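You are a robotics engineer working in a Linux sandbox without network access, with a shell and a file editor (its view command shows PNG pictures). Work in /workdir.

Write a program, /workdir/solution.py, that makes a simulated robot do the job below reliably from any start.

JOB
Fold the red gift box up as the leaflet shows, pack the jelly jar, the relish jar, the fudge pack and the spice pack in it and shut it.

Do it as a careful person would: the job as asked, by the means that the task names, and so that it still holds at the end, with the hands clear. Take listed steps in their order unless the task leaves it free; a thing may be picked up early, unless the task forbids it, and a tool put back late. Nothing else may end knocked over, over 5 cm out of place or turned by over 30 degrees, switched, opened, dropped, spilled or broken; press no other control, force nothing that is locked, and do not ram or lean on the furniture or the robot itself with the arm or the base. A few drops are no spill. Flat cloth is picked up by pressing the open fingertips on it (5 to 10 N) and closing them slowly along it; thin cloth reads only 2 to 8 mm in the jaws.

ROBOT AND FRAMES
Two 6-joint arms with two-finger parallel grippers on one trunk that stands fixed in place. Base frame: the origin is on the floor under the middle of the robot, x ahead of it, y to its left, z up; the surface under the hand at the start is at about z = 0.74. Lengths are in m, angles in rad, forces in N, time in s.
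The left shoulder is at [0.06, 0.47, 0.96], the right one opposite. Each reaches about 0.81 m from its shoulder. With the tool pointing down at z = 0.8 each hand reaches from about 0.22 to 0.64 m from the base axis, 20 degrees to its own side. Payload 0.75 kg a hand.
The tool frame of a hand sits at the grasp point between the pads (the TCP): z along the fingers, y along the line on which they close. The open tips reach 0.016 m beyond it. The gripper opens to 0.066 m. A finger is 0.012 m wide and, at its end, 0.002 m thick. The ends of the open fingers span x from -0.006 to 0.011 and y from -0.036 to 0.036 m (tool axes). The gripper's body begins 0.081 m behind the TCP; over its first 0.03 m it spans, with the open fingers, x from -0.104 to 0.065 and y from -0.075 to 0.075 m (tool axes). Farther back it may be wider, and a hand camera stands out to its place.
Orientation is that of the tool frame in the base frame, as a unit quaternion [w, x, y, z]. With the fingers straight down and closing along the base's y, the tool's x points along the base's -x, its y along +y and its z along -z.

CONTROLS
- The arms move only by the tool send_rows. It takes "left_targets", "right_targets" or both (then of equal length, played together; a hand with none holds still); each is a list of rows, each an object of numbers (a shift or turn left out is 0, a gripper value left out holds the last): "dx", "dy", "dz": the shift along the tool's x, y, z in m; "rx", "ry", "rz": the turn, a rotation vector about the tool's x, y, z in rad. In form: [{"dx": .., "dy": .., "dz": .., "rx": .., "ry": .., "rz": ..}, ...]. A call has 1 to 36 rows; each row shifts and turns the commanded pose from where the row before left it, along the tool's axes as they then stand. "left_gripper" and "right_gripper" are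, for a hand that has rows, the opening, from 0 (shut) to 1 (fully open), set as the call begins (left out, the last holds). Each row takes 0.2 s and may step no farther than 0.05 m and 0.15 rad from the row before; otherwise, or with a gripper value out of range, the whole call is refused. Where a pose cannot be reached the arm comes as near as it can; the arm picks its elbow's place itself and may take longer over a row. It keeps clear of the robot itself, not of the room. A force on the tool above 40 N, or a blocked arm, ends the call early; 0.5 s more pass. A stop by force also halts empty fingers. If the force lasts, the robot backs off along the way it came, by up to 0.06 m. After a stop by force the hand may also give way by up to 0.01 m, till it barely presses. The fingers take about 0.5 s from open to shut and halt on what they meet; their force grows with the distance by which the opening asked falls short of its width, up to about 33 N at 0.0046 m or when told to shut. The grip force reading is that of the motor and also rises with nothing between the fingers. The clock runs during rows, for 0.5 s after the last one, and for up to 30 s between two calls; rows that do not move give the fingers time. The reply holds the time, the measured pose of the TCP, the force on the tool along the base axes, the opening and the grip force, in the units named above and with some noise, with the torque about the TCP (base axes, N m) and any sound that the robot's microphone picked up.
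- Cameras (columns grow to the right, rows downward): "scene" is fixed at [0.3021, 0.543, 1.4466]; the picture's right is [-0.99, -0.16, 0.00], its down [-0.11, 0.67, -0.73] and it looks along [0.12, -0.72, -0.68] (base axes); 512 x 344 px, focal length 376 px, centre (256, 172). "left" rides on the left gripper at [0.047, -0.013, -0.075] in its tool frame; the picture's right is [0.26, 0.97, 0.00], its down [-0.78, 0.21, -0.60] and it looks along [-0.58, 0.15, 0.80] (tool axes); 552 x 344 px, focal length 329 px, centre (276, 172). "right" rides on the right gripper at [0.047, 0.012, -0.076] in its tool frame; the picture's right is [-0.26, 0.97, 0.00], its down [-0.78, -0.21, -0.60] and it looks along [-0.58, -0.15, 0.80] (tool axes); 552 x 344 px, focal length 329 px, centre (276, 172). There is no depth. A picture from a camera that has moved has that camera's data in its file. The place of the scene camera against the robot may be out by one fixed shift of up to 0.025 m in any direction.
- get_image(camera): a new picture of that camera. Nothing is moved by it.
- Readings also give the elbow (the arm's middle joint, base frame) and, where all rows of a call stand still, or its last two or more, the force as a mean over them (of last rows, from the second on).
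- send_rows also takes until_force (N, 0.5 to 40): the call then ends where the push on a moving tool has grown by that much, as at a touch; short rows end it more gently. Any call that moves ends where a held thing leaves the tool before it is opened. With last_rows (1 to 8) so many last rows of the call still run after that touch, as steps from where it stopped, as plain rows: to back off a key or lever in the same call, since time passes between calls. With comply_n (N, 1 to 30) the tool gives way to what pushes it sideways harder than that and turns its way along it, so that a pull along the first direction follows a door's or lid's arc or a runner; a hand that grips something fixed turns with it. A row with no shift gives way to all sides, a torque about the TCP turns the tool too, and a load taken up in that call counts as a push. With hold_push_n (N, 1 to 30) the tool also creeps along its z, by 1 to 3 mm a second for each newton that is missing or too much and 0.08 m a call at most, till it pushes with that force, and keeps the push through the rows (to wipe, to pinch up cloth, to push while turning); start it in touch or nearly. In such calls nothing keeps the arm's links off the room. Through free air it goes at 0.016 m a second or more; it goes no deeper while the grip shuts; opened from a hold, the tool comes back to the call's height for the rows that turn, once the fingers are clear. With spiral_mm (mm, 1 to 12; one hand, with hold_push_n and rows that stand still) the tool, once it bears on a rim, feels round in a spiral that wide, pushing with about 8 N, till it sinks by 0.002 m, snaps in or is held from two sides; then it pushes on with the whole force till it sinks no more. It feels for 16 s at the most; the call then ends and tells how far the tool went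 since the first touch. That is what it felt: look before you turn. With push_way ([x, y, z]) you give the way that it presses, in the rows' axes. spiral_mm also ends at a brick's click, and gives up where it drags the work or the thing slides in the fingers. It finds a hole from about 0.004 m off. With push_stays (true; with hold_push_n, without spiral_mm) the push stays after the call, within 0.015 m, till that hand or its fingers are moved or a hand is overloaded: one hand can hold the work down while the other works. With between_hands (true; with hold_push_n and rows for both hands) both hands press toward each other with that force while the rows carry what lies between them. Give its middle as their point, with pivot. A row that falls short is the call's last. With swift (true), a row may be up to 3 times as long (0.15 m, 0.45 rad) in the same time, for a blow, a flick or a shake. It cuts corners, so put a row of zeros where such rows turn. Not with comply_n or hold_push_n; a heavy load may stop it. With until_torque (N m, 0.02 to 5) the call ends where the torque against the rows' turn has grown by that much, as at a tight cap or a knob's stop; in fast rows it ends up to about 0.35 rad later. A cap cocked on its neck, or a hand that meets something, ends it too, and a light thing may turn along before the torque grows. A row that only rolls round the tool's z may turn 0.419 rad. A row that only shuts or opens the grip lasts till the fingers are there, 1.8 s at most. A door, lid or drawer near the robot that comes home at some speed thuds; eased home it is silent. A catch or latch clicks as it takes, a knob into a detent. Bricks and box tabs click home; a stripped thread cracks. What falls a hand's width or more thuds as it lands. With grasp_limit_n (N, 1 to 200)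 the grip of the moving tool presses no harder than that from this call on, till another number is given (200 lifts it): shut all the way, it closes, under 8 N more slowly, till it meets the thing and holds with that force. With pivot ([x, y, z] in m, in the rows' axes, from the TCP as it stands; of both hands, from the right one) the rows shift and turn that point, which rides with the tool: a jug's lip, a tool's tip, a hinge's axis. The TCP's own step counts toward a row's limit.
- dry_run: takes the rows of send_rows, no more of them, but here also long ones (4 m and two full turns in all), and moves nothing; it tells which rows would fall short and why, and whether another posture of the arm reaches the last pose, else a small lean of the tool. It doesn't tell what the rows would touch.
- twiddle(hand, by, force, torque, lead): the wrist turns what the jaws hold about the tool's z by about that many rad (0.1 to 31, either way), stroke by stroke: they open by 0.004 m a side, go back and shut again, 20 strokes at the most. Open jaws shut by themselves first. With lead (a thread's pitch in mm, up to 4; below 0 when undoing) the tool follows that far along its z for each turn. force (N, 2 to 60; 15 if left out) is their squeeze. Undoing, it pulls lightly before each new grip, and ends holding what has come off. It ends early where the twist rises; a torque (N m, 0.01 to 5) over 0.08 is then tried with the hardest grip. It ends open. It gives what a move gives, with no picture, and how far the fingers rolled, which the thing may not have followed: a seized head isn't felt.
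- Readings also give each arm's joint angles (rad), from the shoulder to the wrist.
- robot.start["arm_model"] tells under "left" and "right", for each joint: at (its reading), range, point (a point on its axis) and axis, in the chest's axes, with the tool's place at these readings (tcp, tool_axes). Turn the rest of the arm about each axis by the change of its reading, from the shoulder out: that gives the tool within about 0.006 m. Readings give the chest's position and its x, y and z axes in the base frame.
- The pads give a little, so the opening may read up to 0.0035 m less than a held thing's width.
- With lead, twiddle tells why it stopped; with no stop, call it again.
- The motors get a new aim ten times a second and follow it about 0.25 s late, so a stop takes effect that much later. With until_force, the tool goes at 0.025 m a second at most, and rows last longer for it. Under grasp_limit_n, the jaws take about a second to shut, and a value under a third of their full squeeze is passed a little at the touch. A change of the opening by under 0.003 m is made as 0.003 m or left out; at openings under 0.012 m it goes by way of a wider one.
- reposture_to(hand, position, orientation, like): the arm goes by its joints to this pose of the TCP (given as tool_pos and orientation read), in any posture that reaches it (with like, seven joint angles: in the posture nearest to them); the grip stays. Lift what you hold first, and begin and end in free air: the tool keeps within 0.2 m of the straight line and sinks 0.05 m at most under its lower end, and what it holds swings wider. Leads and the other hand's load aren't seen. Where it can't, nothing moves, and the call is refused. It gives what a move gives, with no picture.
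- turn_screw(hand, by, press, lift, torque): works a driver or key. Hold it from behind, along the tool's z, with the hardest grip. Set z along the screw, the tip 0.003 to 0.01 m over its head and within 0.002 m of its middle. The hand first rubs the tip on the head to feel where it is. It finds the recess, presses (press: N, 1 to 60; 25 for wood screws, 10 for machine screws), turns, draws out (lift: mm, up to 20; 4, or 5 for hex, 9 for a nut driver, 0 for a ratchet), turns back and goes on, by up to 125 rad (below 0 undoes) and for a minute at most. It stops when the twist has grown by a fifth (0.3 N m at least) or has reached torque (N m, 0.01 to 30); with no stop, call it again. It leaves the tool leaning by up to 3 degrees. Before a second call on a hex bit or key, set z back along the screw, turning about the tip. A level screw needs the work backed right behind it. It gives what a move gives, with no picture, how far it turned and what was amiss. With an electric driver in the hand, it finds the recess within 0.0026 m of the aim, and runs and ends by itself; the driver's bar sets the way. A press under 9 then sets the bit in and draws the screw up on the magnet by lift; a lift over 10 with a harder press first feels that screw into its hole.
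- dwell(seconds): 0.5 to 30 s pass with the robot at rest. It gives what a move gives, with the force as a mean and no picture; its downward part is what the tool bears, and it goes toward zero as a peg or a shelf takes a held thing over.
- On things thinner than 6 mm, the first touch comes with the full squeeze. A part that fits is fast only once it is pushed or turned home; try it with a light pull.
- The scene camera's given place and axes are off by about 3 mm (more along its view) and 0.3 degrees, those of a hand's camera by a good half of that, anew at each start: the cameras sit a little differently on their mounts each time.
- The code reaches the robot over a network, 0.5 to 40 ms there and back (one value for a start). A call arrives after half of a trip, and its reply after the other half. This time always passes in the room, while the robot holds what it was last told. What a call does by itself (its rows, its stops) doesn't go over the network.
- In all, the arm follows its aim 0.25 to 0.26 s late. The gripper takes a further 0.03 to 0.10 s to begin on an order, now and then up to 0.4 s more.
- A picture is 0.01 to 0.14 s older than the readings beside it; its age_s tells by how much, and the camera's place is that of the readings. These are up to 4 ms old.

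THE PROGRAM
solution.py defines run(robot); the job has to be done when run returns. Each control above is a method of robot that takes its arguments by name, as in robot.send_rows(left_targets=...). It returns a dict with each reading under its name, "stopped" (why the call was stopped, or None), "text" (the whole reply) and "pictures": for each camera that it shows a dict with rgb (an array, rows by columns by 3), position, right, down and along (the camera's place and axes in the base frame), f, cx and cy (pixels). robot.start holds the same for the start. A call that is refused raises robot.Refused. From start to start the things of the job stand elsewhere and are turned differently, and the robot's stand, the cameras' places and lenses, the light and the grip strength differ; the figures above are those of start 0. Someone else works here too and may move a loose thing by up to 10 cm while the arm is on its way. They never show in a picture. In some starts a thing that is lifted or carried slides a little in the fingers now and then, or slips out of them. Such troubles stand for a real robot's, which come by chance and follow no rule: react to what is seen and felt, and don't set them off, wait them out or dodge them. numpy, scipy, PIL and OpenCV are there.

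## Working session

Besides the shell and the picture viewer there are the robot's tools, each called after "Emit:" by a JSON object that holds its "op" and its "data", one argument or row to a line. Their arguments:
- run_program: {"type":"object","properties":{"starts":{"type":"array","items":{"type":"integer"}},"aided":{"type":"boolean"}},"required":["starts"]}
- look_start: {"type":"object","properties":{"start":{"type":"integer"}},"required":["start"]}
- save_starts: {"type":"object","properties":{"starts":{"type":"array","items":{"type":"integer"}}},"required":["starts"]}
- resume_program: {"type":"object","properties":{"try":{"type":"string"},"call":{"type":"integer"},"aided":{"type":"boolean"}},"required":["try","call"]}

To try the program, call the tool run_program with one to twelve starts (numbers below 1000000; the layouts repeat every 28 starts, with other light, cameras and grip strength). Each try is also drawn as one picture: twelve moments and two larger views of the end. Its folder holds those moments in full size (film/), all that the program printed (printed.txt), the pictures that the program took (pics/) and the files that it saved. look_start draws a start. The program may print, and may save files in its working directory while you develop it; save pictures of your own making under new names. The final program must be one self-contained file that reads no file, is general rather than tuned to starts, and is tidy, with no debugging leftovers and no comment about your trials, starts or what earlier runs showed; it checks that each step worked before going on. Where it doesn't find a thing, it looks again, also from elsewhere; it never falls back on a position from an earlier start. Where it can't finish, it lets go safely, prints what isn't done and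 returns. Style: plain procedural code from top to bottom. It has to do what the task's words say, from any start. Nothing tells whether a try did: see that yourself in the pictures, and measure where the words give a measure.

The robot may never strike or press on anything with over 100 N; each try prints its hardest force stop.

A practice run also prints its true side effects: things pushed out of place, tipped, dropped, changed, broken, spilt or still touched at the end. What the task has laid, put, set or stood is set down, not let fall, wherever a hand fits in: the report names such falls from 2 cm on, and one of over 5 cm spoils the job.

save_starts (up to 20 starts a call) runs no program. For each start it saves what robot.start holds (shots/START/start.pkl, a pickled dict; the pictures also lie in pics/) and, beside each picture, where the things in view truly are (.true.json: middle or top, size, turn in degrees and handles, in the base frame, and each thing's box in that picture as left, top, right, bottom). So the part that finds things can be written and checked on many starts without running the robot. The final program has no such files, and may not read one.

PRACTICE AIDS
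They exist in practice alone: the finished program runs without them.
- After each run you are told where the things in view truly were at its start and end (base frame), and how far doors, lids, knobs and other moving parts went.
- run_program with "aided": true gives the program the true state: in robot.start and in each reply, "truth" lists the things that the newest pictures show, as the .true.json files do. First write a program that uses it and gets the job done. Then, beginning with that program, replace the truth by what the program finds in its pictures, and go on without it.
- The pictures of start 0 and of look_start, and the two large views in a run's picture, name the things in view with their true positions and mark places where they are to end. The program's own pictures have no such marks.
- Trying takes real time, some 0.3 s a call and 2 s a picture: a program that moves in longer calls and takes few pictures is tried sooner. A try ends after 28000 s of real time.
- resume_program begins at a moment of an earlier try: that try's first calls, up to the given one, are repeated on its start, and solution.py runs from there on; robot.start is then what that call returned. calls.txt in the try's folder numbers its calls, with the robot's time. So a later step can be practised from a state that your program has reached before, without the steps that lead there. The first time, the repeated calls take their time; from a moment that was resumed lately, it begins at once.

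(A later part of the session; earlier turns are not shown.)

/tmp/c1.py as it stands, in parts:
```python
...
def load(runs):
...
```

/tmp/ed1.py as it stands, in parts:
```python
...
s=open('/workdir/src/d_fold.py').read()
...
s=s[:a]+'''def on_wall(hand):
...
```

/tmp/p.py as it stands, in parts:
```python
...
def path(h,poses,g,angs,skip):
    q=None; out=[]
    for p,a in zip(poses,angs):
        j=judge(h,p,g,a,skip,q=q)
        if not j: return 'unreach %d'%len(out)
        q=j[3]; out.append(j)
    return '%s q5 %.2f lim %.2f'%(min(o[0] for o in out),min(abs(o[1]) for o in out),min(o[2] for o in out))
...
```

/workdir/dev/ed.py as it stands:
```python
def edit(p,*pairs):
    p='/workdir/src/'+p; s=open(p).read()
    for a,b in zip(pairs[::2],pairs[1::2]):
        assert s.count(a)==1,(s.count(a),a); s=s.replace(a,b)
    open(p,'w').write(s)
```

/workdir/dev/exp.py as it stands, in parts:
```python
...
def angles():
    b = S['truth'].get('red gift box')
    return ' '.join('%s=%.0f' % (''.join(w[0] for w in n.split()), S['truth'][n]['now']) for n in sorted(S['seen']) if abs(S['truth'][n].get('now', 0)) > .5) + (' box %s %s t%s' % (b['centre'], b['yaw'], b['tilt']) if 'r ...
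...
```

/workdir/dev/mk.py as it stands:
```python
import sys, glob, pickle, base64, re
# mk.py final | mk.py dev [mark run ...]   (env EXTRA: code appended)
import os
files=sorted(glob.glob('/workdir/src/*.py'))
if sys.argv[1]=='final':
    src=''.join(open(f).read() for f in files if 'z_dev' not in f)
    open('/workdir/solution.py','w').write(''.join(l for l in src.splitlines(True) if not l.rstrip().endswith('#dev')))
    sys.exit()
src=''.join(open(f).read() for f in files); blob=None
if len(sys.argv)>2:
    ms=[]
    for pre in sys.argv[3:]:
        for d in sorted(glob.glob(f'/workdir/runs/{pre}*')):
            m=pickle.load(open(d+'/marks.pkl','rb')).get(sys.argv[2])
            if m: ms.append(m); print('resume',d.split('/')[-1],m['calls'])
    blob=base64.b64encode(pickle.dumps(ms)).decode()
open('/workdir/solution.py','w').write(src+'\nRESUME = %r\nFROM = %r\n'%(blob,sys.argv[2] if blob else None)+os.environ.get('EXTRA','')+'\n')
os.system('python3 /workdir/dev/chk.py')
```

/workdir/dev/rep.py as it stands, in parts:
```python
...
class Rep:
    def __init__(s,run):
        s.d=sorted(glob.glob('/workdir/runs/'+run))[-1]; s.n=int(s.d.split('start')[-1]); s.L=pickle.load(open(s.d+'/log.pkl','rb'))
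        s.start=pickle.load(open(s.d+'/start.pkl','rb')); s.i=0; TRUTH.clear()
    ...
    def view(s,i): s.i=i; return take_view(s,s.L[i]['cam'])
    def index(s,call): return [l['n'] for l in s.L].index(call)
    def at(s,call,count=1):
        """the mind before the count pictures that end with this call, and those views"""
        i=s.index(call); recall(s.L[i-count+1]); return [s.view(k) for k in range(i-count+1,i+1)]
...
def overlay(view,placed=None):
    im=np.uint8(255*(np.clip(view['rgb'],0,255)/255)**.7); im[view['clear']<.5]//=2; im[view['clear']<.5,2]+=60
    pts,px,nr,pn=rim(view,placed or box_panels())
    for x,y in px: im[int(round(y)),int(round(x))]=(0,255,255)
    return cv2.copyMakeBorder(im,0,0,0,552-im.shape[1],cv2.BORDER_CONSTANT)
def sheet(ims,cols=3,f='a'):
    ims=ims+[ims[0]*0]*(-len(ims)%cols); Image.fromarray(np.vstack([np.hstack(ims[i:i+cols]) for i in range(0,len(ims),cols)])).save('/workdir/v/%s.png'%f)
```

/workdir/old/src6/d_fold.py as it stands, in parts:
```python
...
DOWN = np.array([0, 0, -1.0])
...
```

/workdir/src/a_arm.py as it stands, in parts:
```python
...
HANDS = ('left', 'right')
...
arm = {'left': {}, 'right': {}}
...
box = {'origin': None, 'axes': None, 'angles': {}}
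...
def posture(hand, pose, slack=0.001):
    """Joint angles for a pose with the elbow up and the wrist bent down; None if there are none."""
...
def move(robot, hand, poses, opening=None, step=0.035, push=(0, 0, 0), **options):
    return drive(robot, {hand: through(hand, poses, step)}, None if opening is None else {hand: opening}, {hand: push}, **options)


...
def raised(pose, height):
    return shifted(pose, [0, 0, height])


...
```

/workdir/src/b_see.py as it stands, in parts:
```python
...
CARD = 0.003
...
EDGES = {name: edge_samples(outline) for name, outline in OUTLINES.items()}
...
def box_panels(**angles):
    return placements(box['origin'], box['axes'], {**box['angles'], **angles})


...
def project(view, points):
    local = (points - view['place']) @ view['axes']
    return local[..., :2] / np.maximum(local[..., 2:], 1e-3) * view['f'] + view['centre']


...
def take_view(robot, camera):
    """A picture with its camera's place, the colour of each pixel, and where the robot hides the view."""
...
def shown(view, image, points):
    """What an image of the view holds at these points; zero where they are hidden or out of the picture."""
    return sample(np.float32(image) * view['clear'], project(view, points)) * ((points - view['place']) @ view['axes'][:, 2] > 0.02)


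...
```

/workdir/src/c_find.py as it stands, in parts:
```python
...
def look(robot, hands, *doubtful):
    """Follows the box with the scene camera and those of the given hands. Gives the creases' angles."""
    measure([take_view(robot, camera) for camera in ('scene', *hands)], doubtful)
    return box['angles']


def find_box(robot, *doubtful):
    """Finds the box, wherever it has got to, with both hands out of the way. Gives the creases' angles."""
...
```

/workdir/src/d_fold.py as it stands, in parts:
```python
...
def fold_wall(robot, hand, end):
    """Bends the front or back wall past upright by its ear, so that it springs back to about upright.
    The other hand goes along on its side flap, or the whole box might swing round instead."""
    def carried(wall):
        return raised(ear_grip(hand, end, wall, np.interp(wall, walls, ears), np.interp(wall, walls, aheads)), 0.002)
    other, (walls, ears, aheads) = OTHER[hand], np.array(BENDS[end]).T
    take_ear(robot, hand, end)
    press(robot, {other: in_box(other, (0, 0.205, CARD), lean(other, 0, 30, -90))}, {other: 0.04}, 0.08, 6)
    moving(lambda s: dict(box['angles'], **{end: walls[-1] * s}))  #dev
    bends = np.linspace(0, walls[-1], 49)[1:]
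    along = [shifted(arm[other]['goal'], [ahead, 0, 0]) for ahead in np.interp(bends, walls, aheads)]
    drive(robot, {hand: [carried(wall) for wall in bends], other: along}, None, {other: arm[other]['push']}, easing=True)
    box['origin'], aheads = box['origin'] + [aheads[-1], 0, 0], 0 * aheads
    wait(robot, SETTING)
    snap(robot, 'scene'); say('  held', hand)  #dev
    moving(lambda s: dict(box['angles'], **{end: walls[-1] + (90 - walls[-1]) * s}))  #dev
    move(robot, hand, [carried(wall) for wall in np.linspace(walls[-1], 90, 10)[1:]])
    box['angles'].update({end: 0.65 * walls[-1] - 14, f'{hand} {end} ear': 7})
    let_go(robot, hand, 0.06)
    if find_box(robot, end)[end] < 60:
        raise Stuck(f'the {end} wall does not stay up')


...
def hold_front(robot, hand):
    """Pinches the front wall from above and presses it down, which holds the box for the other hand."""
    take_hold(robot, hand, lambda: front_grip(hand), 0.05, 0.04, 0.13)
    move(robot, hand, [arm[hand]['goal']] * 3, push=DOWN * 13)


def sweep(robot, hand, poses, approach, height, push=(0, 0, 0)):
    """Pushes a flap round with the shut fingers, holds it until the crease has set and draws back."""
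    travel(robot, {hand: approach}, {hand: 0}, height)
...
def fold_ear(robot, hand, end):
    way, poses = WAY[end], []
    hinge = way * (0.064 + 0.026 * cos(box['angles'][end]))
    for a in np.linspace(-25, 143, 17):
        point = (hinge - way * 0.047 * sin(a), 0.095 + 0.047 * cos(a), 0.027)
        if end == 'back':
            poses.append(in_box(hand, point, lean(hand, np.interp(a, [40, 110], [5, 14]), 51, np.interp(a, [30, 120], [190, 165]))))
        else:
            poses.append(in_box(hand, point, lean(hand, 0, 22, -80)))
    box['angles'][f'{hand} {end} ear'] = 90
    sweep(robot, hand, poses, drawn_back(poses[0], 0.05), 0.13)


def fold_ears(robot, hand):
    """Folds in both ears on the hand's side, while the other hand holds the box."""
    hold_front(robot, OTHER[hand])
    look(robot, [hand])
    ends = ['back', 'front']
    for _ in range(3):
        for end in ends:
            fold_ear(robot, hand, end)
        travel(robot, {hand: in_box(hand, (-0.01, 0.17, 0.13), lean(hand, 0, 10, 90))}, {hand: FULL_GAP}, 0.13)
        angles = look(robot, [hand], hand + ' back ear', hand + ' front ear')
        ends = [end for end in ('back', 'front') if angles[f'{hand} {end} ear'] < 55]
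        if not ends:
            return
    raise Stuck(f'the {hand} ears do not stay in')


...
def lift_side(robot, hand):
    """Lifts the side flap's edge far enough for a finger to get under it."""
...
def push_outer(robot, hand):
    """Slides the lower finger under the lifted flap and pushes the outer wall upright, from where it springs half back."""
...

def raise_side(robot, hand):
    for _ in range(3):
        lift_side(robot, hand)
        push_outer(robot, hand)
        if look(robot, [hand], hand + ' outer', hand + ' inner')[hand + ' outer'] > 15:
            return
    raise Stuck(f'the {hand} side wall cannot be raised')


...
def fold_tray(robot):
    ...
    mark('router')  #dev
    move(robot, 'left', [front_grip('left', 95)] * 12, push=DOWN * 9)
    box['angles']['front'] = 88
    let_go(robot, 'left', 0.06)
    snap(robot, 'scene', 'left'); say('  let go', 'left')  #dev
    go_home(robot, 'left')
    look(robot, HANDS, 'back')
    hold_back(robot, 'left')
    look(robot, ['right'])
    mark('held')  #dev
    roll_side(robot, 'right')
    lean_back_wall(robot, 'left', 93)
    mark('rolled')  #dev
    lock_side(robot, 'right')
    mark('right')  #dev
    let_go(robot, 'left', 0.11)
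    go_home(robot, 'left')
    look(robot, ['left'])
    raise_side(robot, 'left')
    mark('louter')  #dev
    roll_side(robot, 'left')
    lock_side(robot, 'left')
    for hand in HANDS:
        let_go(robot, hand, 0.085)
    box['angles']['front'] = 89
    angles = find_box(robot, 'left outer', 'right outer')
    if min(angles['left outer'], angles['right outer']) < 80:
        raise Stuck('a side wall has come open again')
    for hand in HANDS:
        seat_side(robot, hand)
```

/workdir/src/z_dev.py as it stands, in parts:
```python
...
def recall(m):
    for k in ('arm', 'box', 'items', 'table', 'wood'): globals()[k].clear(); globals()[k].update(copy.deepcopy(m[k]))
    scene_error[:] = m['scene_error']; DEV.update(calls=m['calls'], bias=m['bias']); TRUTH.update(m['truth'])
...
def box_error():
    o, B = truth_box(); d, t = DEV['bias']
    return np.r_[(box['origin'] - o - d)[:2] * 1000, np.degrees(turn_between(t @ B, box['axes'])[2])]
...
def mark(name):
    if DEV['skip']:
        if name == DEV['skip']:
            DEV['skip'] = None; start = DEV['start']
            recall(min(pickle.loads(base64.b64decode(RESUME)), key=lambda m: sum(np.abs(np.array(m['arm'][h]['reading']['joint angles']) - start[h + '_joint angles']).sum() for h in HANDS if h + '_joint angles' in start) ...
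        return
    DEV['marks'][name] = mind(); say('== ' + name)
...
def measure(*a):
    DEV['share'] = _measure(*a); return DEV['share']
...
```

View /workdir/v/a.png

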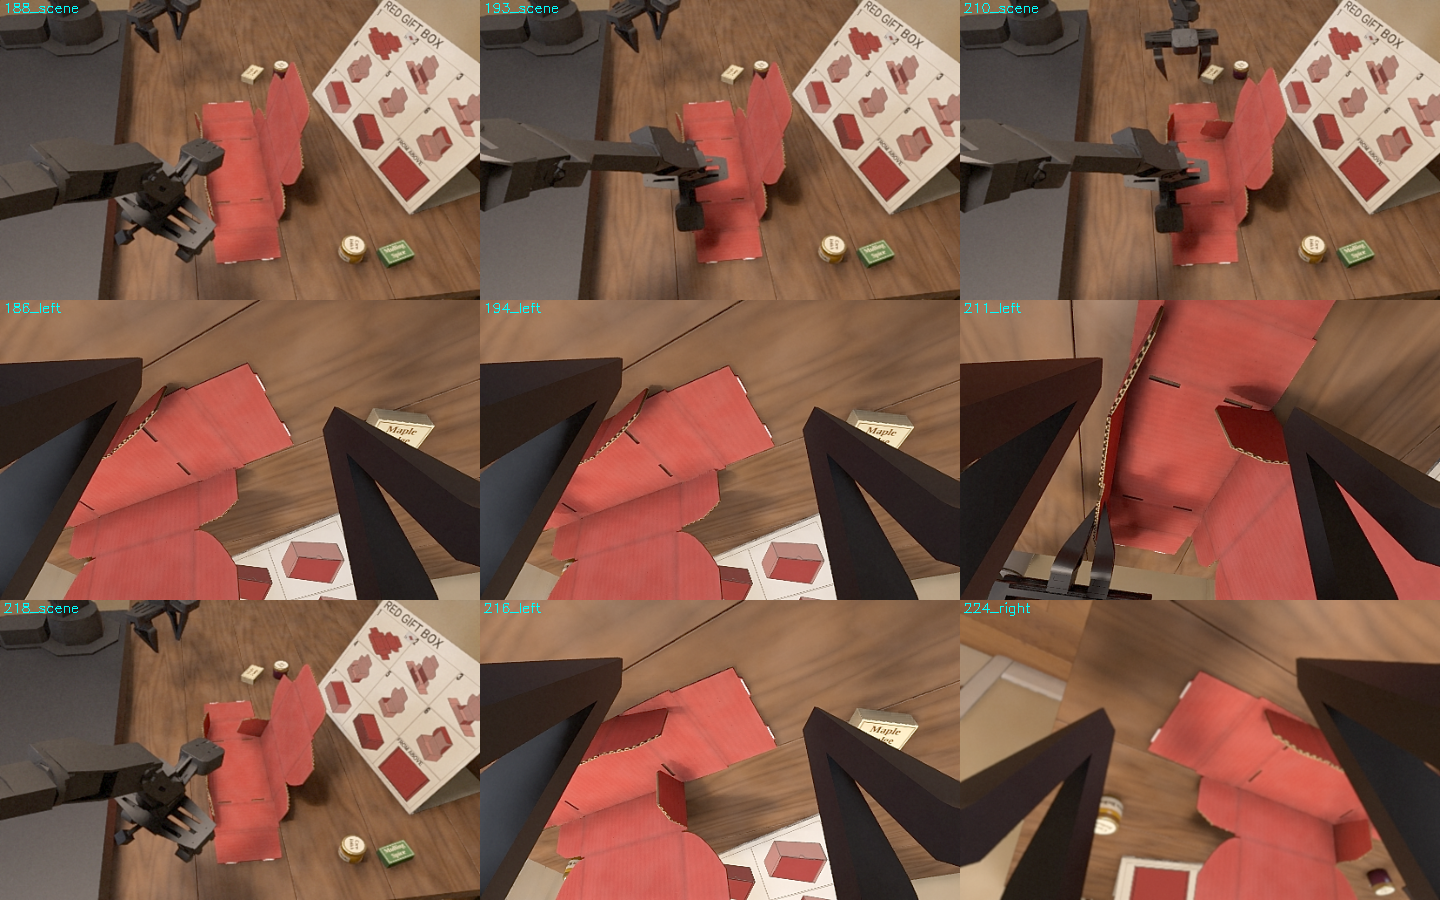

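```bash
cd /workdir && for d in runs/07[012346]_*; do [ -f $d/dev.txt ] && echo "$(basename $d) $(grep -E '== (back|work|front|lears|rears)' $d/dev.txt | grep -oE '== [a-z]+|[rl][fb]e=-?[0-9]+\??|front=[0-9]+|back=[0-9]+' | tr '\n' ' ' | sed 's/== /|/g')"; done | cut -c1-230; sed -n '/== work/,/== front/p' runs/076_start104/dev.txt | cut -c1-190
```

```text
070_start22 |back back=80 lbe=6? |work back=80 lbe=6? |front back=73 lfe=-11 lbe=5 rfe=7 |lears back=72 rfe=7 |rears back=69 rbe=86 
070_start40 |back front=2 back=77 lbe=5? |work front=2 back=77 lbe=5? 
070_start47 |back back=79 lbe=6? |work back=79 lbe=6? |front front=87 back=72 lfe=-10 lbe=6 rfe=7 |lears back=69 rfe=7 |rears back=70 
071_start40 
072_start13 |back lbe=6? |work lbe=6? |front back=78 lfe=-10 lbe=6? rfe=7 |lears front=87 back=72 lfe=93 rfe=7 |rears back=72 lfe=93 
072_start18 |back lbe=6? |work lbe=6? |front back=80 lfe=-12 lbe=6? rfe=7 |lears back=71 lfe=94 rfe=7 |rears back=72 lfe=94 rfe=95 
072_start23 |back lbe=6? |work lbe=6? |front back=77 lfe=-10 lbe=6? rfe=7 |lears back=70 lfe=98 rfe=7 |rears back=71 lfe=98 rfe=95 
072_start25 |back lbe=6? |work lbe=6? |front back=80 lfe=-11 lbe=6? rfe=7 |lears back=72 rfe=7 |rears back=71 rbe=87 
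072_start34 |back lbe=6? |work lbe=6? |front back=80 lfe=-11 lbe=5? rfe=7 |lears back=70 lfe=94 rfe=7 |rears back=71 lfe=94 
072_start36 |back lbe=6? |work lbe=6? |front back=78 lfe=-12 lbe=6? rfe=7 |lears back=72 rfe=7 |rears back=71 
072_start38 |back lbe=6? |work lbe=6? |front back=78 lfe=-9 lbe=6? rfe=7 |lears front=87 back=71 rfe=7 |rears back=71 
072_start40 |back lbe=6? |work lbe=6? |front back=77 lfe=-10 lbe=6? rfe=7 |lears front=87 back=71 lfe=99 lbe=87 rfe=7 |rears back=71 lfe=99 lbe=87 rfe=95 
072_start52 |back lbe=6? |work lbe=6? |front back=78 lfe=-11 lbe=6? rfe=8 |lears back=72 lbe=87 rfe=7 |rears back=71 lbe=87 rfe=87 rbe=93 
072_start7 |back lbe=6? |work lbe=6? |front back=77 lfe=-13 lbe=6? rfe=7 |lears back=72 lfe=103 rfe=7 |rears back=71 lfe=103 rfe=102 
073_start40 |back lbe=6? |work lbe=6? |front back=77 lfe=-10 lbe=6? rfe=7 |lears back=71 lfe=95 lbe=86 rfe=7 |rears back=71 lfe=95 lbe=86 rfe=95 
073_start56 |back lbe=6? |work lbe=6? |front back=79 lfe=-8 lbe=6? rfe=7 |lears front=87 back=71 lbe=86 rfe=7 |rears front=87 back=70 lbe=86 rfe=93 
073_start57 |back lbe=6? |work lbe=6? |front back=80 lfe=-12 lbe=6? rfe=7 |lears back=71 lbe=85 rfe=7 |rears back=70 lbe=85 
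073_start58 |back lbe=6? |work lbe=6? |front back=80 lfe=-9 lbe=6? rfe=7 |lears front=87 back=72 lfe=96 rfe=7 |rears back=72 lfe=96 
073_start59 |back lbe=6? |work lbe=6? |front back=78 lfe=-9 lbe=6? rfe=7 |lears front=87 back=70 lfe=95 rfe=7 |rears back=70 lfe=95 rbe=86 
073_start60 |back lbe=6? |work lbe=6? |front back=77 lfe=-9 lbe=6? rfe=7 |lears front=87 back=70 lfe=87 rfe=7 |rears back=70 lfe=87 rfe=86 
073_start61 
073_start62 |back lbe=12? |work lbe=12 |front back=62 lfe=-12 lbe=12 rfe=7 |lears back=42 lfe=94 lbe=79 rfe=7 
073_start63 |back lbe=6? |work lbe=6? |front back=78 lfe=-11 lbe=6? rfe=8 |lears back=71 lbe=86 rfe=8 |rears back=72 lbe=86 
073_start64 
074_start61 |back lbe=6? |work lbe=6? |front back=78 lfe=-9 lbe=6? rfe=7 |lears front=87 back=71 rfe=7 |rears back=69 
074_start62 |back lbe=6? |work lbe=6? |front back=80 lfe=-12 lbe=6? rfe=7 |lears back=71 lfe=94 lbe=85? rfe=7 |rears back=71 lfe=94 lbe=85 rfe=93 
074_start64 |back lbe=6? |work lbe=6? |front back=79 lfe=-13 lbe=6? rfe=7 |lears back=72 lfe=100 rfe=7 |rears back=71 lfe=100 rfe=93 
074_start65 |back lbe=6? |work lbe=6? |front back=80 lfe=-13 lbe=6? rfe=7 |lears back=73 lfe=101 rfe=7 |rears back=71 lfe=101 rfe=97 rbe=87 
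074_start66 |back lbe=6? |work lbe=6? |front back=77 lfe=-9 lbe=6? rfe=7 |lears front=87 back=71 lfe=97 lbe=86 rfe=7 |rears back=72 lfe=97 lbe=86 rfe=97 
074_start67 |back lbe=6? |work lbe=6? |front back=79 lfe=-11 lbe=6? rfe=7 |lears back=72 lfe=102 rfe=7 |rears back=72 lfe=101 rfe=95 
074_start68 |back lbe=6? |work lbe=6? |front back=78 lfe=-12 lbe=6? rfe=7 |lears back=72 rfe=7 |rears back=71 
074_start69 |back lbe=6? |work lbe=6? |front back=78 lfe=-12 lbe=6 rfe=7 |lears back=72 lfe=93 lbe=87 rfe=7 |rears back=71 lfe=93 lbe=87 
074_start70 |back lbe=6? |work lbe=6? |front back=78 lfe=-11 lbe=6? rfe=7 |lears back=72 lfe=84 rfe=7 |rears back=71 lfe=84 rfe=83 
074_start71 |back lbe=6? |work lbe=6? |front back=80 lfe=-13 lbe=6? rfe=7 |lears back=73 lfe=97 rfe=7 |rears back=72 lfe=97 
076_start104 |back lbe=6? |work lbe=6? |front back=78 lfe=-12 lbe=6? rfe=7 |lears back=71 lfe=94 lbe=87 rfe=7 |rears back=70 lfe=94 lbe=87 rfe=87 
132 198s == work lbe=6? | 420 7 741 y-2 t0
   see 137 look share 0.71 err [-0.2 -2.7  0.8] 
139 209s   butt [-94.2 148.5  -0.7] g66.0 [ -6. -17.   8.] back=78? lbe=6 | 420 7 742 y-2 t0
141 214s   up [-91.2  57.   50.9] g65.3 [-6. -6.  7.] back=78 lbe=6 rfe=124 | 421 8 742 y-1 t0
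   see 145 look share 0.80 err [-0.9 -0.3  0.1] *rfe-1
149 223s   pinch [-104.3   95.5   23.6] g2.0 [-0. -5.  3.] back=78? lbe=6 rfe=78 | 420 8 742 y-2 t0
156 254s   held [-30.5 114.3  31.2] g3.0 [-4. -5.  7.] back=78? lfe=-26 lbe=6 lo=-2 rfe=-32 | 425 8 742 y0 t0
   BAD 164 find_box share 0.80 err [-0.5 -2.5  0.7] *front+89 lfe+11
164 267s == front back=78? lfe=-12 lbe=6? rfe=7 | 420 9 741 y-1 t0
```

```bash
cd /workdir && cat > /tmp/ear.py <<'E'
exec(open('/workdir/dev/rep.py').read())
def edge_contrast(view, name, angle):
    R, shift = box_panels(**{name: angle})[name][:2]
    top = EDGES[name][np.abs(EDGES[name][:, 0]) > 0.113, :3]; top = top[top[:,1]**2>0.1**2]
    red = [shown(view, view['red'], (top + [0, 0, CARD / 2 + z]) @ R.T + shift) for z in (-0.005, 0, 0.005)]
    return np.median(np.minimum(red[0], red[2]) - red[1])
import os
for d in sorted(glob.glob('/workdir/runs/07[2346]_*')):
    if not os.path.exists(d+'/log.pkl'): continue
    r=Rep(os.path.basename(d)); s=os.path.basename(d)
    for i,l in enumerate(r.L):
        if 'fold_ears' in l['by'] and 'look' in l['by'] and l['cam'] in HANDS and l['box']['angles'][l['cam']+' front ear']>60:
            h=l['cam']; vs=r.at(l['n'],2); measure(vs,(h+' back ear',h+' front ear'))
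            A=np.arange(-30,126,2); c=np.array([edge_contrast(vs[1],h+' front ear',a) for a in A])
            s+=' | %s true %3.0f fit %3.0f best %3d %.3f out %.3f'%(h[0],TRUTH[h+' front ear']['now'],box['angles'][h+' front ear'],A[c.argmax()],c.max(),c[A<55].max())
    print(s,flush=True)
E
python3 /tmp/ear.py
```

```text
072_start13 | l true  93 fit  90 best  94 0.280 out 0.000 | r true  92 fit  90 best  94 0.277 out 0.000
072_start18 | l true  94 fit  90 best  92 0.284 out 0.000 | r true  95 fit  90 best  92 0.243 out 0.000
072_start23 | l true  98 fit  90 best -30 0.000 out 0.000 | r true  95 fit  90 best  92 0.008 out 0.000
072_start25 | l true  92 fit  90 best  84 0.202 out 0.000 | r true  90 fit  90 best  94 0.249 out 0.000
072_start34 | l true  94 fit  90 best  98 0.233 out 0.000 | r true  92 fit  91 best  96 0.272 out 0.000
072_start36 | l true  92 fit  91 best  92 0.279 out 0.000 | r true  92 fit  90 best  94 0.270 out 0.000
072_start38 | l true  91 fit  90 best  96 0.237 out 0.000 | r true  92 fit  90 best  92 0.258 out 0.000
072_start40 | l true  99 fit  90 best -30 0.000 out 0.000 | r true  95 fit  90 best  92 0.158 out 0.000
072_start52 | l true  88 fit  90 best  92 0.279 out 0.000 | r true  87 fit  90 best  86 0.275 out 0.000
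072_start7 | l true 103 fit  90 best -30 0.000 out 0.000 | r true 102 fit  90 best  94 0.028 out 0.000
073_start40 | l true  95 fit  90 best  90 0.164 out 0.000 | r true  95 fit  90 best  92 0.157 out 0.000
073_start56 | l true  92 fit  90 best  88 0.249 out 0.000 | r true  93 fit  90 best  94 0.281 out 0.000
073_start57 | l true  90 fit  90 best 100 0.184 out 0.000 | r true  90 fit  90 best  92 0.288 out 0.000
073_start58 | l true  96 fit  90 best 100 0.247 out 0.000 | r true  92 fit  90 best  96 0.239 out 0.000
073_start59 | l true  95 fit  90 best  96 0.261 out 0.000 | r true  88 fit  90 best  94 0.209 out 0.000
073_start60 | l true  87 fit  90 best  92 0.237 out 0.000 | r true  86 fit  90 best  92 0.234 out 0.000
073_start61
073_start62 | l true  94 fit  91 best  98 0.272 out 0.000 | r true  90 fit  90 best  94 0.272 out 0.000 | r true  90 fit  90 best  94 0.281 out 0.000 | r true  90 fit  90 best  94 0.280 out 0.000
073_start63 | l true  91 fit  90 best  92 0.299 out 0.000 | r true  89 fit  90 best  88 0.295 out 0.000
073_start64
074_start61 | l true  92 fit  90 best  88 0.287 out 0.000 | r true  87 fit  90 best  94 0.222 out 0.000
074_start62 | l true  94 fit  90 best  94 0.292 out 0.000 | r true  93 fit  90 best  96 0.300 out 0.000
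074_start64 | l true 100 fit  89 best 100 0.296 out 0.000 | r true  93 fit  90 best  94 0.297 out 0.000
074_start65 | l true 101 fit  90 best  90 0.258 out 0.000 | r true  97 fit  90 best  96 0.202 out 0.000
074_start66 | l true  97 fit  90 best 100 0.277 out 0.000 | r true  97 fit  90 best  96 0.323 out 0.000
074_start67 | l true 102 fit  90 best  96 0.160 out 0.000 | r true  95 fit 102 best  94 0.219 out 0.000
074_start68 | l true  89 fit  90 best  94 0.261 out 0.000 | r true  92 fit  90 best  90 0.291 out 0.000
074_start69 | l true  93 fit  90 best  96 0.274 out 0.000 | r true  89 fit  90 best  92 0.287 out 0.000
074_start70 | l true  84 fit  90 best  90 0.202 out 0.000 | r true  83 fit  90 best  96 0.099 out 0.002
074_start71 | l true  97 fit  90 best  98 0.286 out 0.000 | r true  92 fit  90 best  92 0.286 out 0.000
076_start104 | l true  94 fit  84 best  94 0.278 out 0.000 | r true  87 fit  90 best  90 0.241 out 0.000
```

```bash
cd /workdir && cat > /tmp/ear.py <<'E'
exec(open('/workdir/dev/rep.py').read())
def strip_red(view, name):
    R, shift = box_panels(**{name: 95})[name][:2]
    top = EDGES[name][(np.abs(EDGES[name][:, 0]) > 0.112) & (np.abs(EDGES[name][:, 1]) > 0.1), None, :3]
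    strip = (top + np.linspace([0, 0, -0.012], [0, 0, 0.015], 55)) @ R.T + shift
    return shown(view, np.clip(0.5-view['red'],0,1), strip).max(1), strip
import os
ims=[]
for d in sorted(glob.glob('/workdir/runs/07[2346]_*')):
    if not os.path.exists(d+'/log.pkl'): continue
    r=Rep(os.path.basename(d)); s=os.path.basename(d)
    for i,l in enumerate(r.L):
        if 'fold_ears' in l['by'] and 'look' in l['by'] and l['cam'] in HANDS and l['box']['angles'][l['cam']+' front ear']>60:
            h=l['cam']; vs=r.at(l['n'],2); measure(vs,(h+' back ear',h+' front ear'))
            c,strip=strip_red(vs[1],h+' front ear')
            s+=' | %s true %3.0f med %.2f q25 %.2f'%(h[0],TRUTH[h+' front ear']['now'],0.5-np.median(c),0.5-np.percentile(c,25))
            def show():
                im=overlay(vs[1])
                for x,y in project(vs[1],strip[:,[0,-1]].reshape(-1,3)): cv2.circle(im,(int(x),int(y)),1,(0,255,0),-1)
                ims.append(im)
            if s.startswith(('072_start7 ','072_start23 ','076')): show()
            if '076' in s and h=='left':
                import json
                for k,n in ((i-1,'210_scene'),(i,'211_left')):
                    r.L[k]['pic']['rgb']=cv2.imencode('.png',np.array(Image.open('/workdir/runs/075_start104/pics/%s.png'%n).convert('RGB')))[1]
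                vs=r.at(l['n'],2); measure(vs,(h+' back ear',h+' front ear'))
                c,strip=strip_red(vs[1],h+' front ear'); show()
                s+=' | FAILED fit %.0f med %.2f q75 %.2f'%(box['angles'][h+' front ear'],0.5-np.median(c),0.5-np.percentile(c,75))
    print(s,flush=True)
sheet(ims)
E
python3 /tmp/ear.py
```

```text
072_start13 | l true  93 med 0.04 q25 0.08 | r true  92 med 0.07 q25 0.08
072_start18 | l true  94 med 0.06 q25 0.10 | r true  95 med 0.05 q25 0.09
072_start23 | l true  98 med 0.04 q25 0.16 | r true  95 med 0.08 q25 0.50
072_start25 | l true  92 med 0.02 q25 0.04 | r true  90 med 0.05 q25 0.07
072_start34 | l true  94 med 0.08 q25 0.10 | r true  92 med 0.07 q25 0.09
072_start36 | l true  92 med 0.07 q25 0.11 | r true  92 med 0.06 q25 0.08
072_start38 | l true  91 med 0.06 q25 0.13 | r true  92 med 0.05 q25 0.07
072_start40 | l true  99 med 0.07 q25 0.09 | r true  95 med 0.06 q25 0.10
072_start52 | l true  88 med 0.08 q25 0.10 | r true  87 med 0.06 q25 0.08
072_start7 | l true 103 med 0.04 q25 0.10 | r true 102 med 0.04 q25 0.11
073_start40 | l true  95 med 0.06 q25 0.18 | r true  95 med 0.06 q25 0.11
073_start56 | l true  92 med 0.05 q25 0.08 | r true  93 med 0.04 q25 0.06
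073_start57 | l true  90 med 0.05 q25 0.08 | r true  90 med 0.05 q25 0.07
073_start58 | l true  96 med 0.07 q25 0.09 | r true  92 med 0.05 q25 0.06
073_start59 | l true  95 med 0.06 q25 0.09 | r true  88 med 0.05 q25 0.07
073_start60 | l true  87 med 0.06 q25 0.08 | r true  86 med 0.05 q25 0.07
073_start61
073_start62 | l true  94 med 0.03 q25 0.06 | r true  90 med 0.02 q25 0.03 | r true  90 med 0.02 q25 0.03 | r true  90 med 0.02 q25 0.03
073_start63 | l true  91 med 0.09 q25 0.10 | r true  89 med 0.05 q25 0.07
073_start64
074_start61 | l true  92 med 0.05 q25 0.08 | r true  87 med 0.03 q25 0.05
074_start62 | l true  94 med 0.02 q25 0.06 | r true  93 med 0.01 q25 0.03
074_start64 | l true 100 med 0.06 q25 0.09 | r true  93 med 0.05 q25 0.07
074_start65 | l true 101 med 0.03 q25 0.08 | r true  97 med 0.06 q25 0.10
074_start66 | l true  97 med 0.07 q25 0.09 | r true  97 med 0.02 q25 0.05
074_start67 | l true 102 med 0.03 q25 0.11 | r true  95 med 0.07 q25 0.20
074_start68 | l true  89 med 0.07 q25 0.09 | r true  92 med 0.05 q25 0.07
074_start69 | l true  93 med 0.05 q25 0.09 | r true  89 med 0.06 q25 0.08
074_start70 | l true  84 med 0.10 q25 0.16 | r true  83 med 0.06 q25 0.09
074_start71 | l true  97 med 0.05 q25 0.08 | r true  92 med 0.06 q25 0.06
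076_start104 | l true  94 med 0.07 q25 0.09 | FAILED fit 82 med 0.34 q75 0.34 | r true  87 med 0.06 q25 0.08
```

View /workdir/v/a.png

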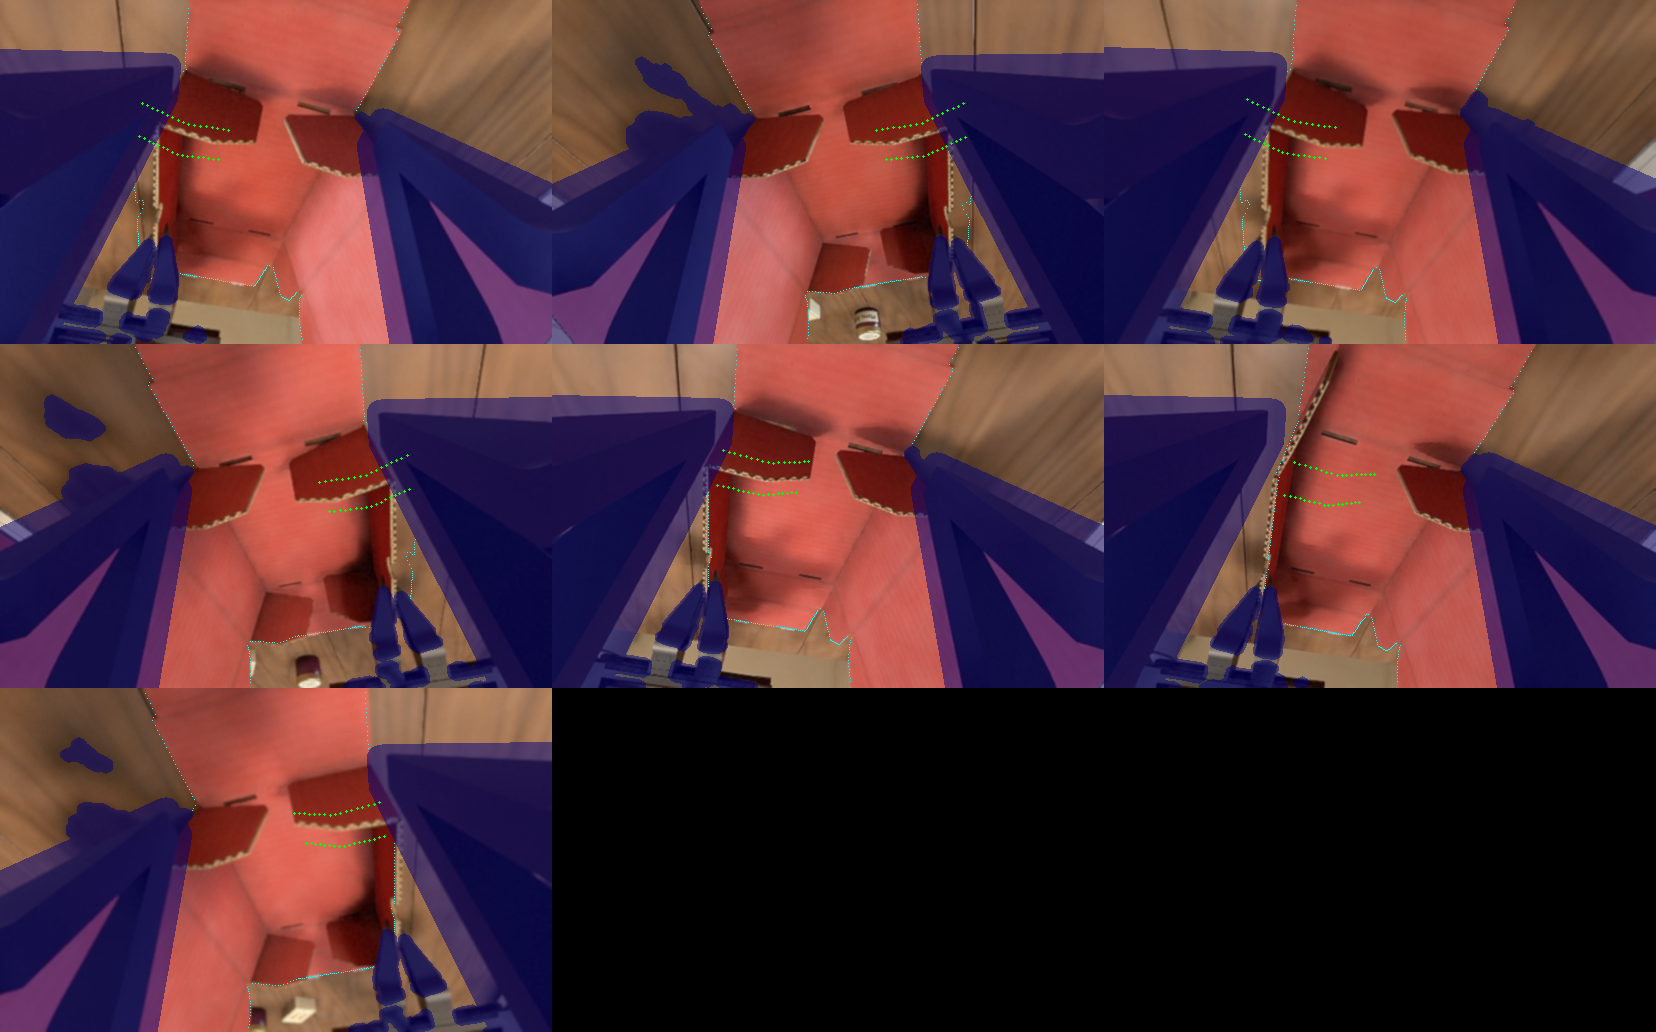

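```bash
cd /workdir && python3 - <<'E'
exec(open('/workdir/dev/ed.py').read())
edit('d_fold.py',
'''    move(robot, hand, [arm[hand]['goal']] * 3, push=DOWN * 13)


def sweep''','''    move(robot, hand, [arm[hand]['goal']] * 3, push=DOWN * 13)
    box['angles']['front'] = 89


def sweep''',
'''    for a in np.linspace(-25, 143, 17):''','''    for a in np.linspace(-25 if end == 'back' else -42, 143, 17):''',
'''def fold_ears(robot, hand):''','''def front_ear_is_in(view):
    """Whether the pale cut edge of the front ear shows against the red floor; its red faces can't be told from it."""
    name = view['camera'] + ' front ear'
    R, shift = box_panels(**{name: 95})[name][:2]
    top = EDGES[name][(np.abs(EDGES[name][:, :2]) > [0.112, 0.1]).all(1), None, :3]
    strip = (top + np.linspace([0, 0, -0.012], [0, 0, 0.015], 55)) @ R.T + shift
    return shown(view, view['red'] < 0.2, strip).max(1).mean() > 0.35


def fold_ears(robot, hand):''',
'''        angles = look(robot, [hand], hand + ' back ear', hand + ' front ear')
        ends = [end for end in ('back', 'front') if angles[f'{hand} {end} ear'] < 55]
''','''        views = [take_view(robot, camera) for camera in ('scene', hand)]
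        measure(views, [hand + ' back ear'])
        ends = ['back'] * (box['angles'][hand + ' back ear'] < 55) + ['front'] * (not front_ear_is_in(views[1]))
        say('  ears left to do %s, front %.0f' % (ends, box['angles']['front']))  #dev
''',
'''def raise_side(robot, hand):
    for _ in range(3):
        lift_side(robot, hand)
        push_outer(robot, hand)
        if look(robot, [hand], hand + ' outer', hand + ' inner')[hand + ' outer'] > 15:
            return
''','''def side_is_up(robot, hand):
    return look(robot, [hand], hand + ' outer', hand + ' inner')[hand + ' outer'] > 23


def raise_side(robot, hand):
    for _ in range(4):
        if box['angles'][hand + ' outer'] < 8:
            lift_side(robot, hand)
        push_outer(robot, hand)
        if side_is_up(robot, hand):
            return
''',
'''    look(robot, ['right'])
    mark('held')  #dev
''','''    if not side_is_up(robot, 'right'):
        raise_side(robot, 'right')
    mark('held')  #dev
''')
E
grep -n "ends = " src/d_fold.py; cat > /tmp/ear2.py <<'E'
exec(open('/workdir/dev/rep.py').read())
import os
for d in sorted(glob.glob('/workdir/runs/07[2346]_*')):
    if not os.path.exists(d+'/log.pkl'): continue
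    r=Rep(os.path.basename(d)); s=os.path.basename(d); M=pickle.load(open(d+'/marks.pkl','rb'))
    for i,l in enumerate(r.L):
        if 'fold_ears' in l['by'] and 'look' in l['by'] and l['cam'] in HANDS and l['box']['angles'][l['cam']+' front ear']>60:
            h=l['cam']; vs=r.at(l['n'],2); f0=box['angles']['front']; box['angles']['front']=89; measure(vs,(h+' back ear',))
            s+=' | %s f0 %.0f f %.0f in %s be %.0f'%(h[0],f0,box['angles']['front'],front_ear_is_in(vs[1]),box['angles'][h+' back ear'])
    if 'held' in M:
        n=M['held']['calls']; vs=r.at(n,2); sh=measure(vs,('right outer','right inner'))
        s+=' | held ro %.0f (%.0f) ri %.0f (%.0f) %.2f'%(box['angles']['right outer'],TRUTH['right outer']['now'],box['angles']['right inner'],TRUTH['right inner']['now'],sh)+str(np.round(box_error(),1))
        if '076' in s:
            i=r.index(n)
            for k,m in ((i-1,'270_scene'),(i,'271_right')):
                r.L[k]['pic']['rgb']=cv2.imencode('.png',np.array(Image.open('/workdir/runs/075_start104/pics/%s.png'%m).convert('RGB')))[1]
            vs=r.at(n,2); sh=measure(vs,('right outer','right inner')); s+=' FAILED ro %.0f ri %.0f'%(box['angles']['right outer'],box['angles']['right inner'])
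    print(s,flush=True)
E
python3 /tmp/ear2.py
```

```text
206:    bends = np.linspace(0, walls[-1], 49)[1:]
271:    ends = ['back', 'front']
278:        ends = ['back'] * (box['angles'][hand + ' back ear'] < 55) + ['front'] * (not front_ear_is_in(views[1]))
072_start13 | l f0 85 f 89 in True be 90 | r f0 88 f 89 in True be 94 | held ro 31 (30) ri 8 (5) 0.81[-0.5  3.9 -0.8]
072_start18 | l f0 84 f 90 in True be 90 | r f0 84 f 89 in True be 90 | held ro 33 (33) ri -1 (-0) 0.74[-0.3  2.5 -0.2]
072_start23 | l f0 73 f 89 in True be 90 | r f0 73 f 89 in True be 90 | held ro 33 (33) ri -2 (-1) 0.87[-0.  -2.9  1. ]
072_start25 | l f0 90 f 87 in True be 91 | r f0 87 f 89 in True be 90 | held ro 31 (30) ri 5 (2) 0.74[-0.3  1.3 -0.3]
072_start34 | l f0 84 f 88 in True be 90 | r f0 87 f 90 in True be 91 | held ro 30 (29) ri 10 (12) 0.78[-1.1  2.9  1.2]
072_start36 | l f0 86 f 89 in True be 90 | r f0 89 f 89 in True be 93 | held ro 33 (34) ri -1 (-0) 0.87[-0.8  2.9  0.2]
072_start38 | l f0 83 f 89 in True be 90 | r f0 83 f 89 in True be 89 | held ro 30 (30) ri 8 (12) 0.81[-0.9  1.2 -0.1]
072_start40 | l f0 77 f 89 in True be 87 | r f0 77 f 88 in True be 90 | held ro 31 (29) ri 8 (12) 0.81[-0.9 -1.   0.2]
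072_start52 | l f0 89 f 89 in True be 90 | r f0 89 f 88 in True be 92 | held ro 29 (29) ri 9 (7) 0.78[1.7 0.4 0.8]
072_start7 | l f0 72 f 90 in True be 90 | r f0 72 f 88 in True be 90 | held ro 32 (30) ri 3 (6) 0.55[-1.4  0.3  0.3]
073_start40 | l f0 77 f 88 in True be 85 | r f0 77 f 88 in True be 90 | held ro 33 (31) ri 4 (3) 0.79[-1.  -0.  -0.2]
073_start56 | l f0 83 f 89 in True be 88 | r f0 83 f 88 in True be 90 | held ro 30 (29) ri 7 (8) 0.78[ 1.1 -1.8 -0.6]
073_start57 | l f0 89 f 89 in True be 90 | r f0 89 f 88 in True be 88 | held ro 33 (33) ri 1 (0) 0.81[-0.6  1.6 -0.2]
073_start58 | l f0 88 f 89 in True be 91 | r f0 88 f 90 in True be 90 | held ro 30 (29) ri 7 (10) 0.67[ 0.6 -0.4  0.4]
073_start59 | l f0 84 f 89 in True be 90 | r f0 88 f 89 in True be 90 | held ro 30 (29) ri 8 (6) 0.61[ 1.3  6.1 -0.3]
073_start60 | l f0 95 f 88 in True be 90 | r f0 96 f 89 in True be 90 | held ro 32 (30) ri 5 (10) 0.73[ 1.2 -2.   0.2]
073_start61
073_start62 | l f0 89 f 89 in True be 90 | r f0 89 f 89 in True be 0 | r f0 89 f 89 in True be 0 | r f0 89 f 89 in True be -0
073_start63 | l f0 89 f 90 in True be 93 | r f0 90 f 87 in True be 90 | held ro 35 (34) ri -5 (-2) 0.82[-0.1 -1.1  0.7]
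073_start64
074_start61 | l f0 84 f 87 in True be 93 | r f0 85 f 88 in True be 90 | held ro 31 (31) ri 6 (8) 0.69[ 2.6  3.  -0.9]
074_start62 | l f0 84 f 89 in True be 90 | r f0 87 f 89 in True be 90 | held ro 30 (30) ri 7 (10) 0.81[-1.9  2.8  1. ]
074_start64 | l f0 85 f 89 in True be 90 | r f0 89 f 89 in True be 94 | held ro 34 (33) ri -1 (-0) 0.89[0.7 2.7 0.3]
074_start65 | l f0 78 f 89 in True be 90 | r f0 78 f 89 in True be 90 | held ro 29 (28) ri 8 (7) 0.61[ 2.1  5.4 -0.4]
074_start66 | l f0 83 f 90 in True be 90 | r f0 83 f 88 in True be 96 | held ro 29 (28) ri 9 (13) 0.86[-2.2  2.3  0.3]
074_start67 | l f0 77 f 89 in True be 88 | r f0 77 f 89 in True be 90 | held ro 32 (29) ri 6 (5) 0.75[ 0.4 -1.6  0.1]
074_start68 | l f0 91 f 89 in True be 90 | r f0 89 f 89 in True be 91 | held ro 30 (30) ri 8 (11) 0.87[-0.9  0.4  0.2]
074_start69 | l f0 90 f 90 in True be 90 | r f0 90 f 89 in True be 93 | held ro 31 (30) ri 7 (10) 0.82[-0.8  3.6  0.2]
074_start70 | l f0 107 f 89 in True be 90 | r f0 107 f 90 in True be 90 | held ro 30 (31) ri 8 (8) 0.74[2.4 1.3 1. ]
074_start71 | l f0 90 f 89 in True be 96 | r f0 89 f 88 in True be 90 | held ro 31 (29) ri 7 (6) 0.89[-1.  -2.4  0.9]
076_start104 | l f0 89 f 89 in True be 90 | r f0 89 f 88 in True be 90 | held ro 32 (28) ri 5 (7) 0.63[-0.8 -2.4  0.2] FAILED ro 15 ri 14
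```

```bash
cd /workdir && python3 - <<'E'
exec(open('/workdir/dev/ed.py').read())
edit('d_fold.py',"""    if find_box(robot, end)[end] < 60:""","""    if find_box(robot, end)[end] < 50:""")
E
cat > /tmp/reach.py <<'E'
exec(open('/workdir/dev/rep.py').read())
for run in ('076_start104','074_start70','074_start65','073_start59'):
    r=Rep(run); M=pickle.load(open(r.d+'/marks.pkl','rb')); recall(M['front']); box['angles']['front']=89
    for h in HANDS:
        def sweep(robot,hand,poses,approach,height):
            qs=[posture(hand,p) for p in [raised(approach,0.05),approach]+poses]
            print(run,hand,[q is None for q in qs].count(True),np.round(qs[1],2),np.round(qs[2],2))
        fold_ear(None,h,'front')
E
python3 /tmp/reach.py; python3 dev/mk.py dev
```

```text
076_start104 left 0 [0.71 0.31 0.   2.07 0.55 0.58 1.67] [0.75 0.45 0.   2.03 0.65 0.48 1.58]
076_start104 right 0 [0.75 0.31 0.   2.06 0.54 0.56 1.74] [0.78 0.46 0.   2.02 0.63 0.46 1.66]
074_start70 left 0 [0.71 0.3  0.   2.08 0.55 0.57 1.68] [0.75 0.45 0.   2.04 0.66 0.47 1.59]
074_start70 right 0 [0.74 0.32 0.   2.05 0.53 0.57 1.73] [0.78 0.46 0.   2.01 0.63 0.47 1.65]
074_start65 left 0 [0.72 0.3  0.   2.08 0.55 0.57 1.68] [0.76 0.45 0.   2.05 0.66 0.46 1.6 ]
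074_start65 right 0 [0.74 0.31 0.   2.06 0.54 0.57 1.73] [0.78 0.46 0.   2.02 0.64 0.46 1.65]
073_start59 left 0 [0.71 0.3  0.   2.07 0.55 0.58 1.66] [0.75 0.45 0.   2.04 0.66 0.48 1.58]
073_start59 right 0 [0.75 0.31 0.   2.06 0.53 0.56 1.75] [0.79 0.46 0.   2.02 0.63 0.46 1.67]
dups []
unused []
```

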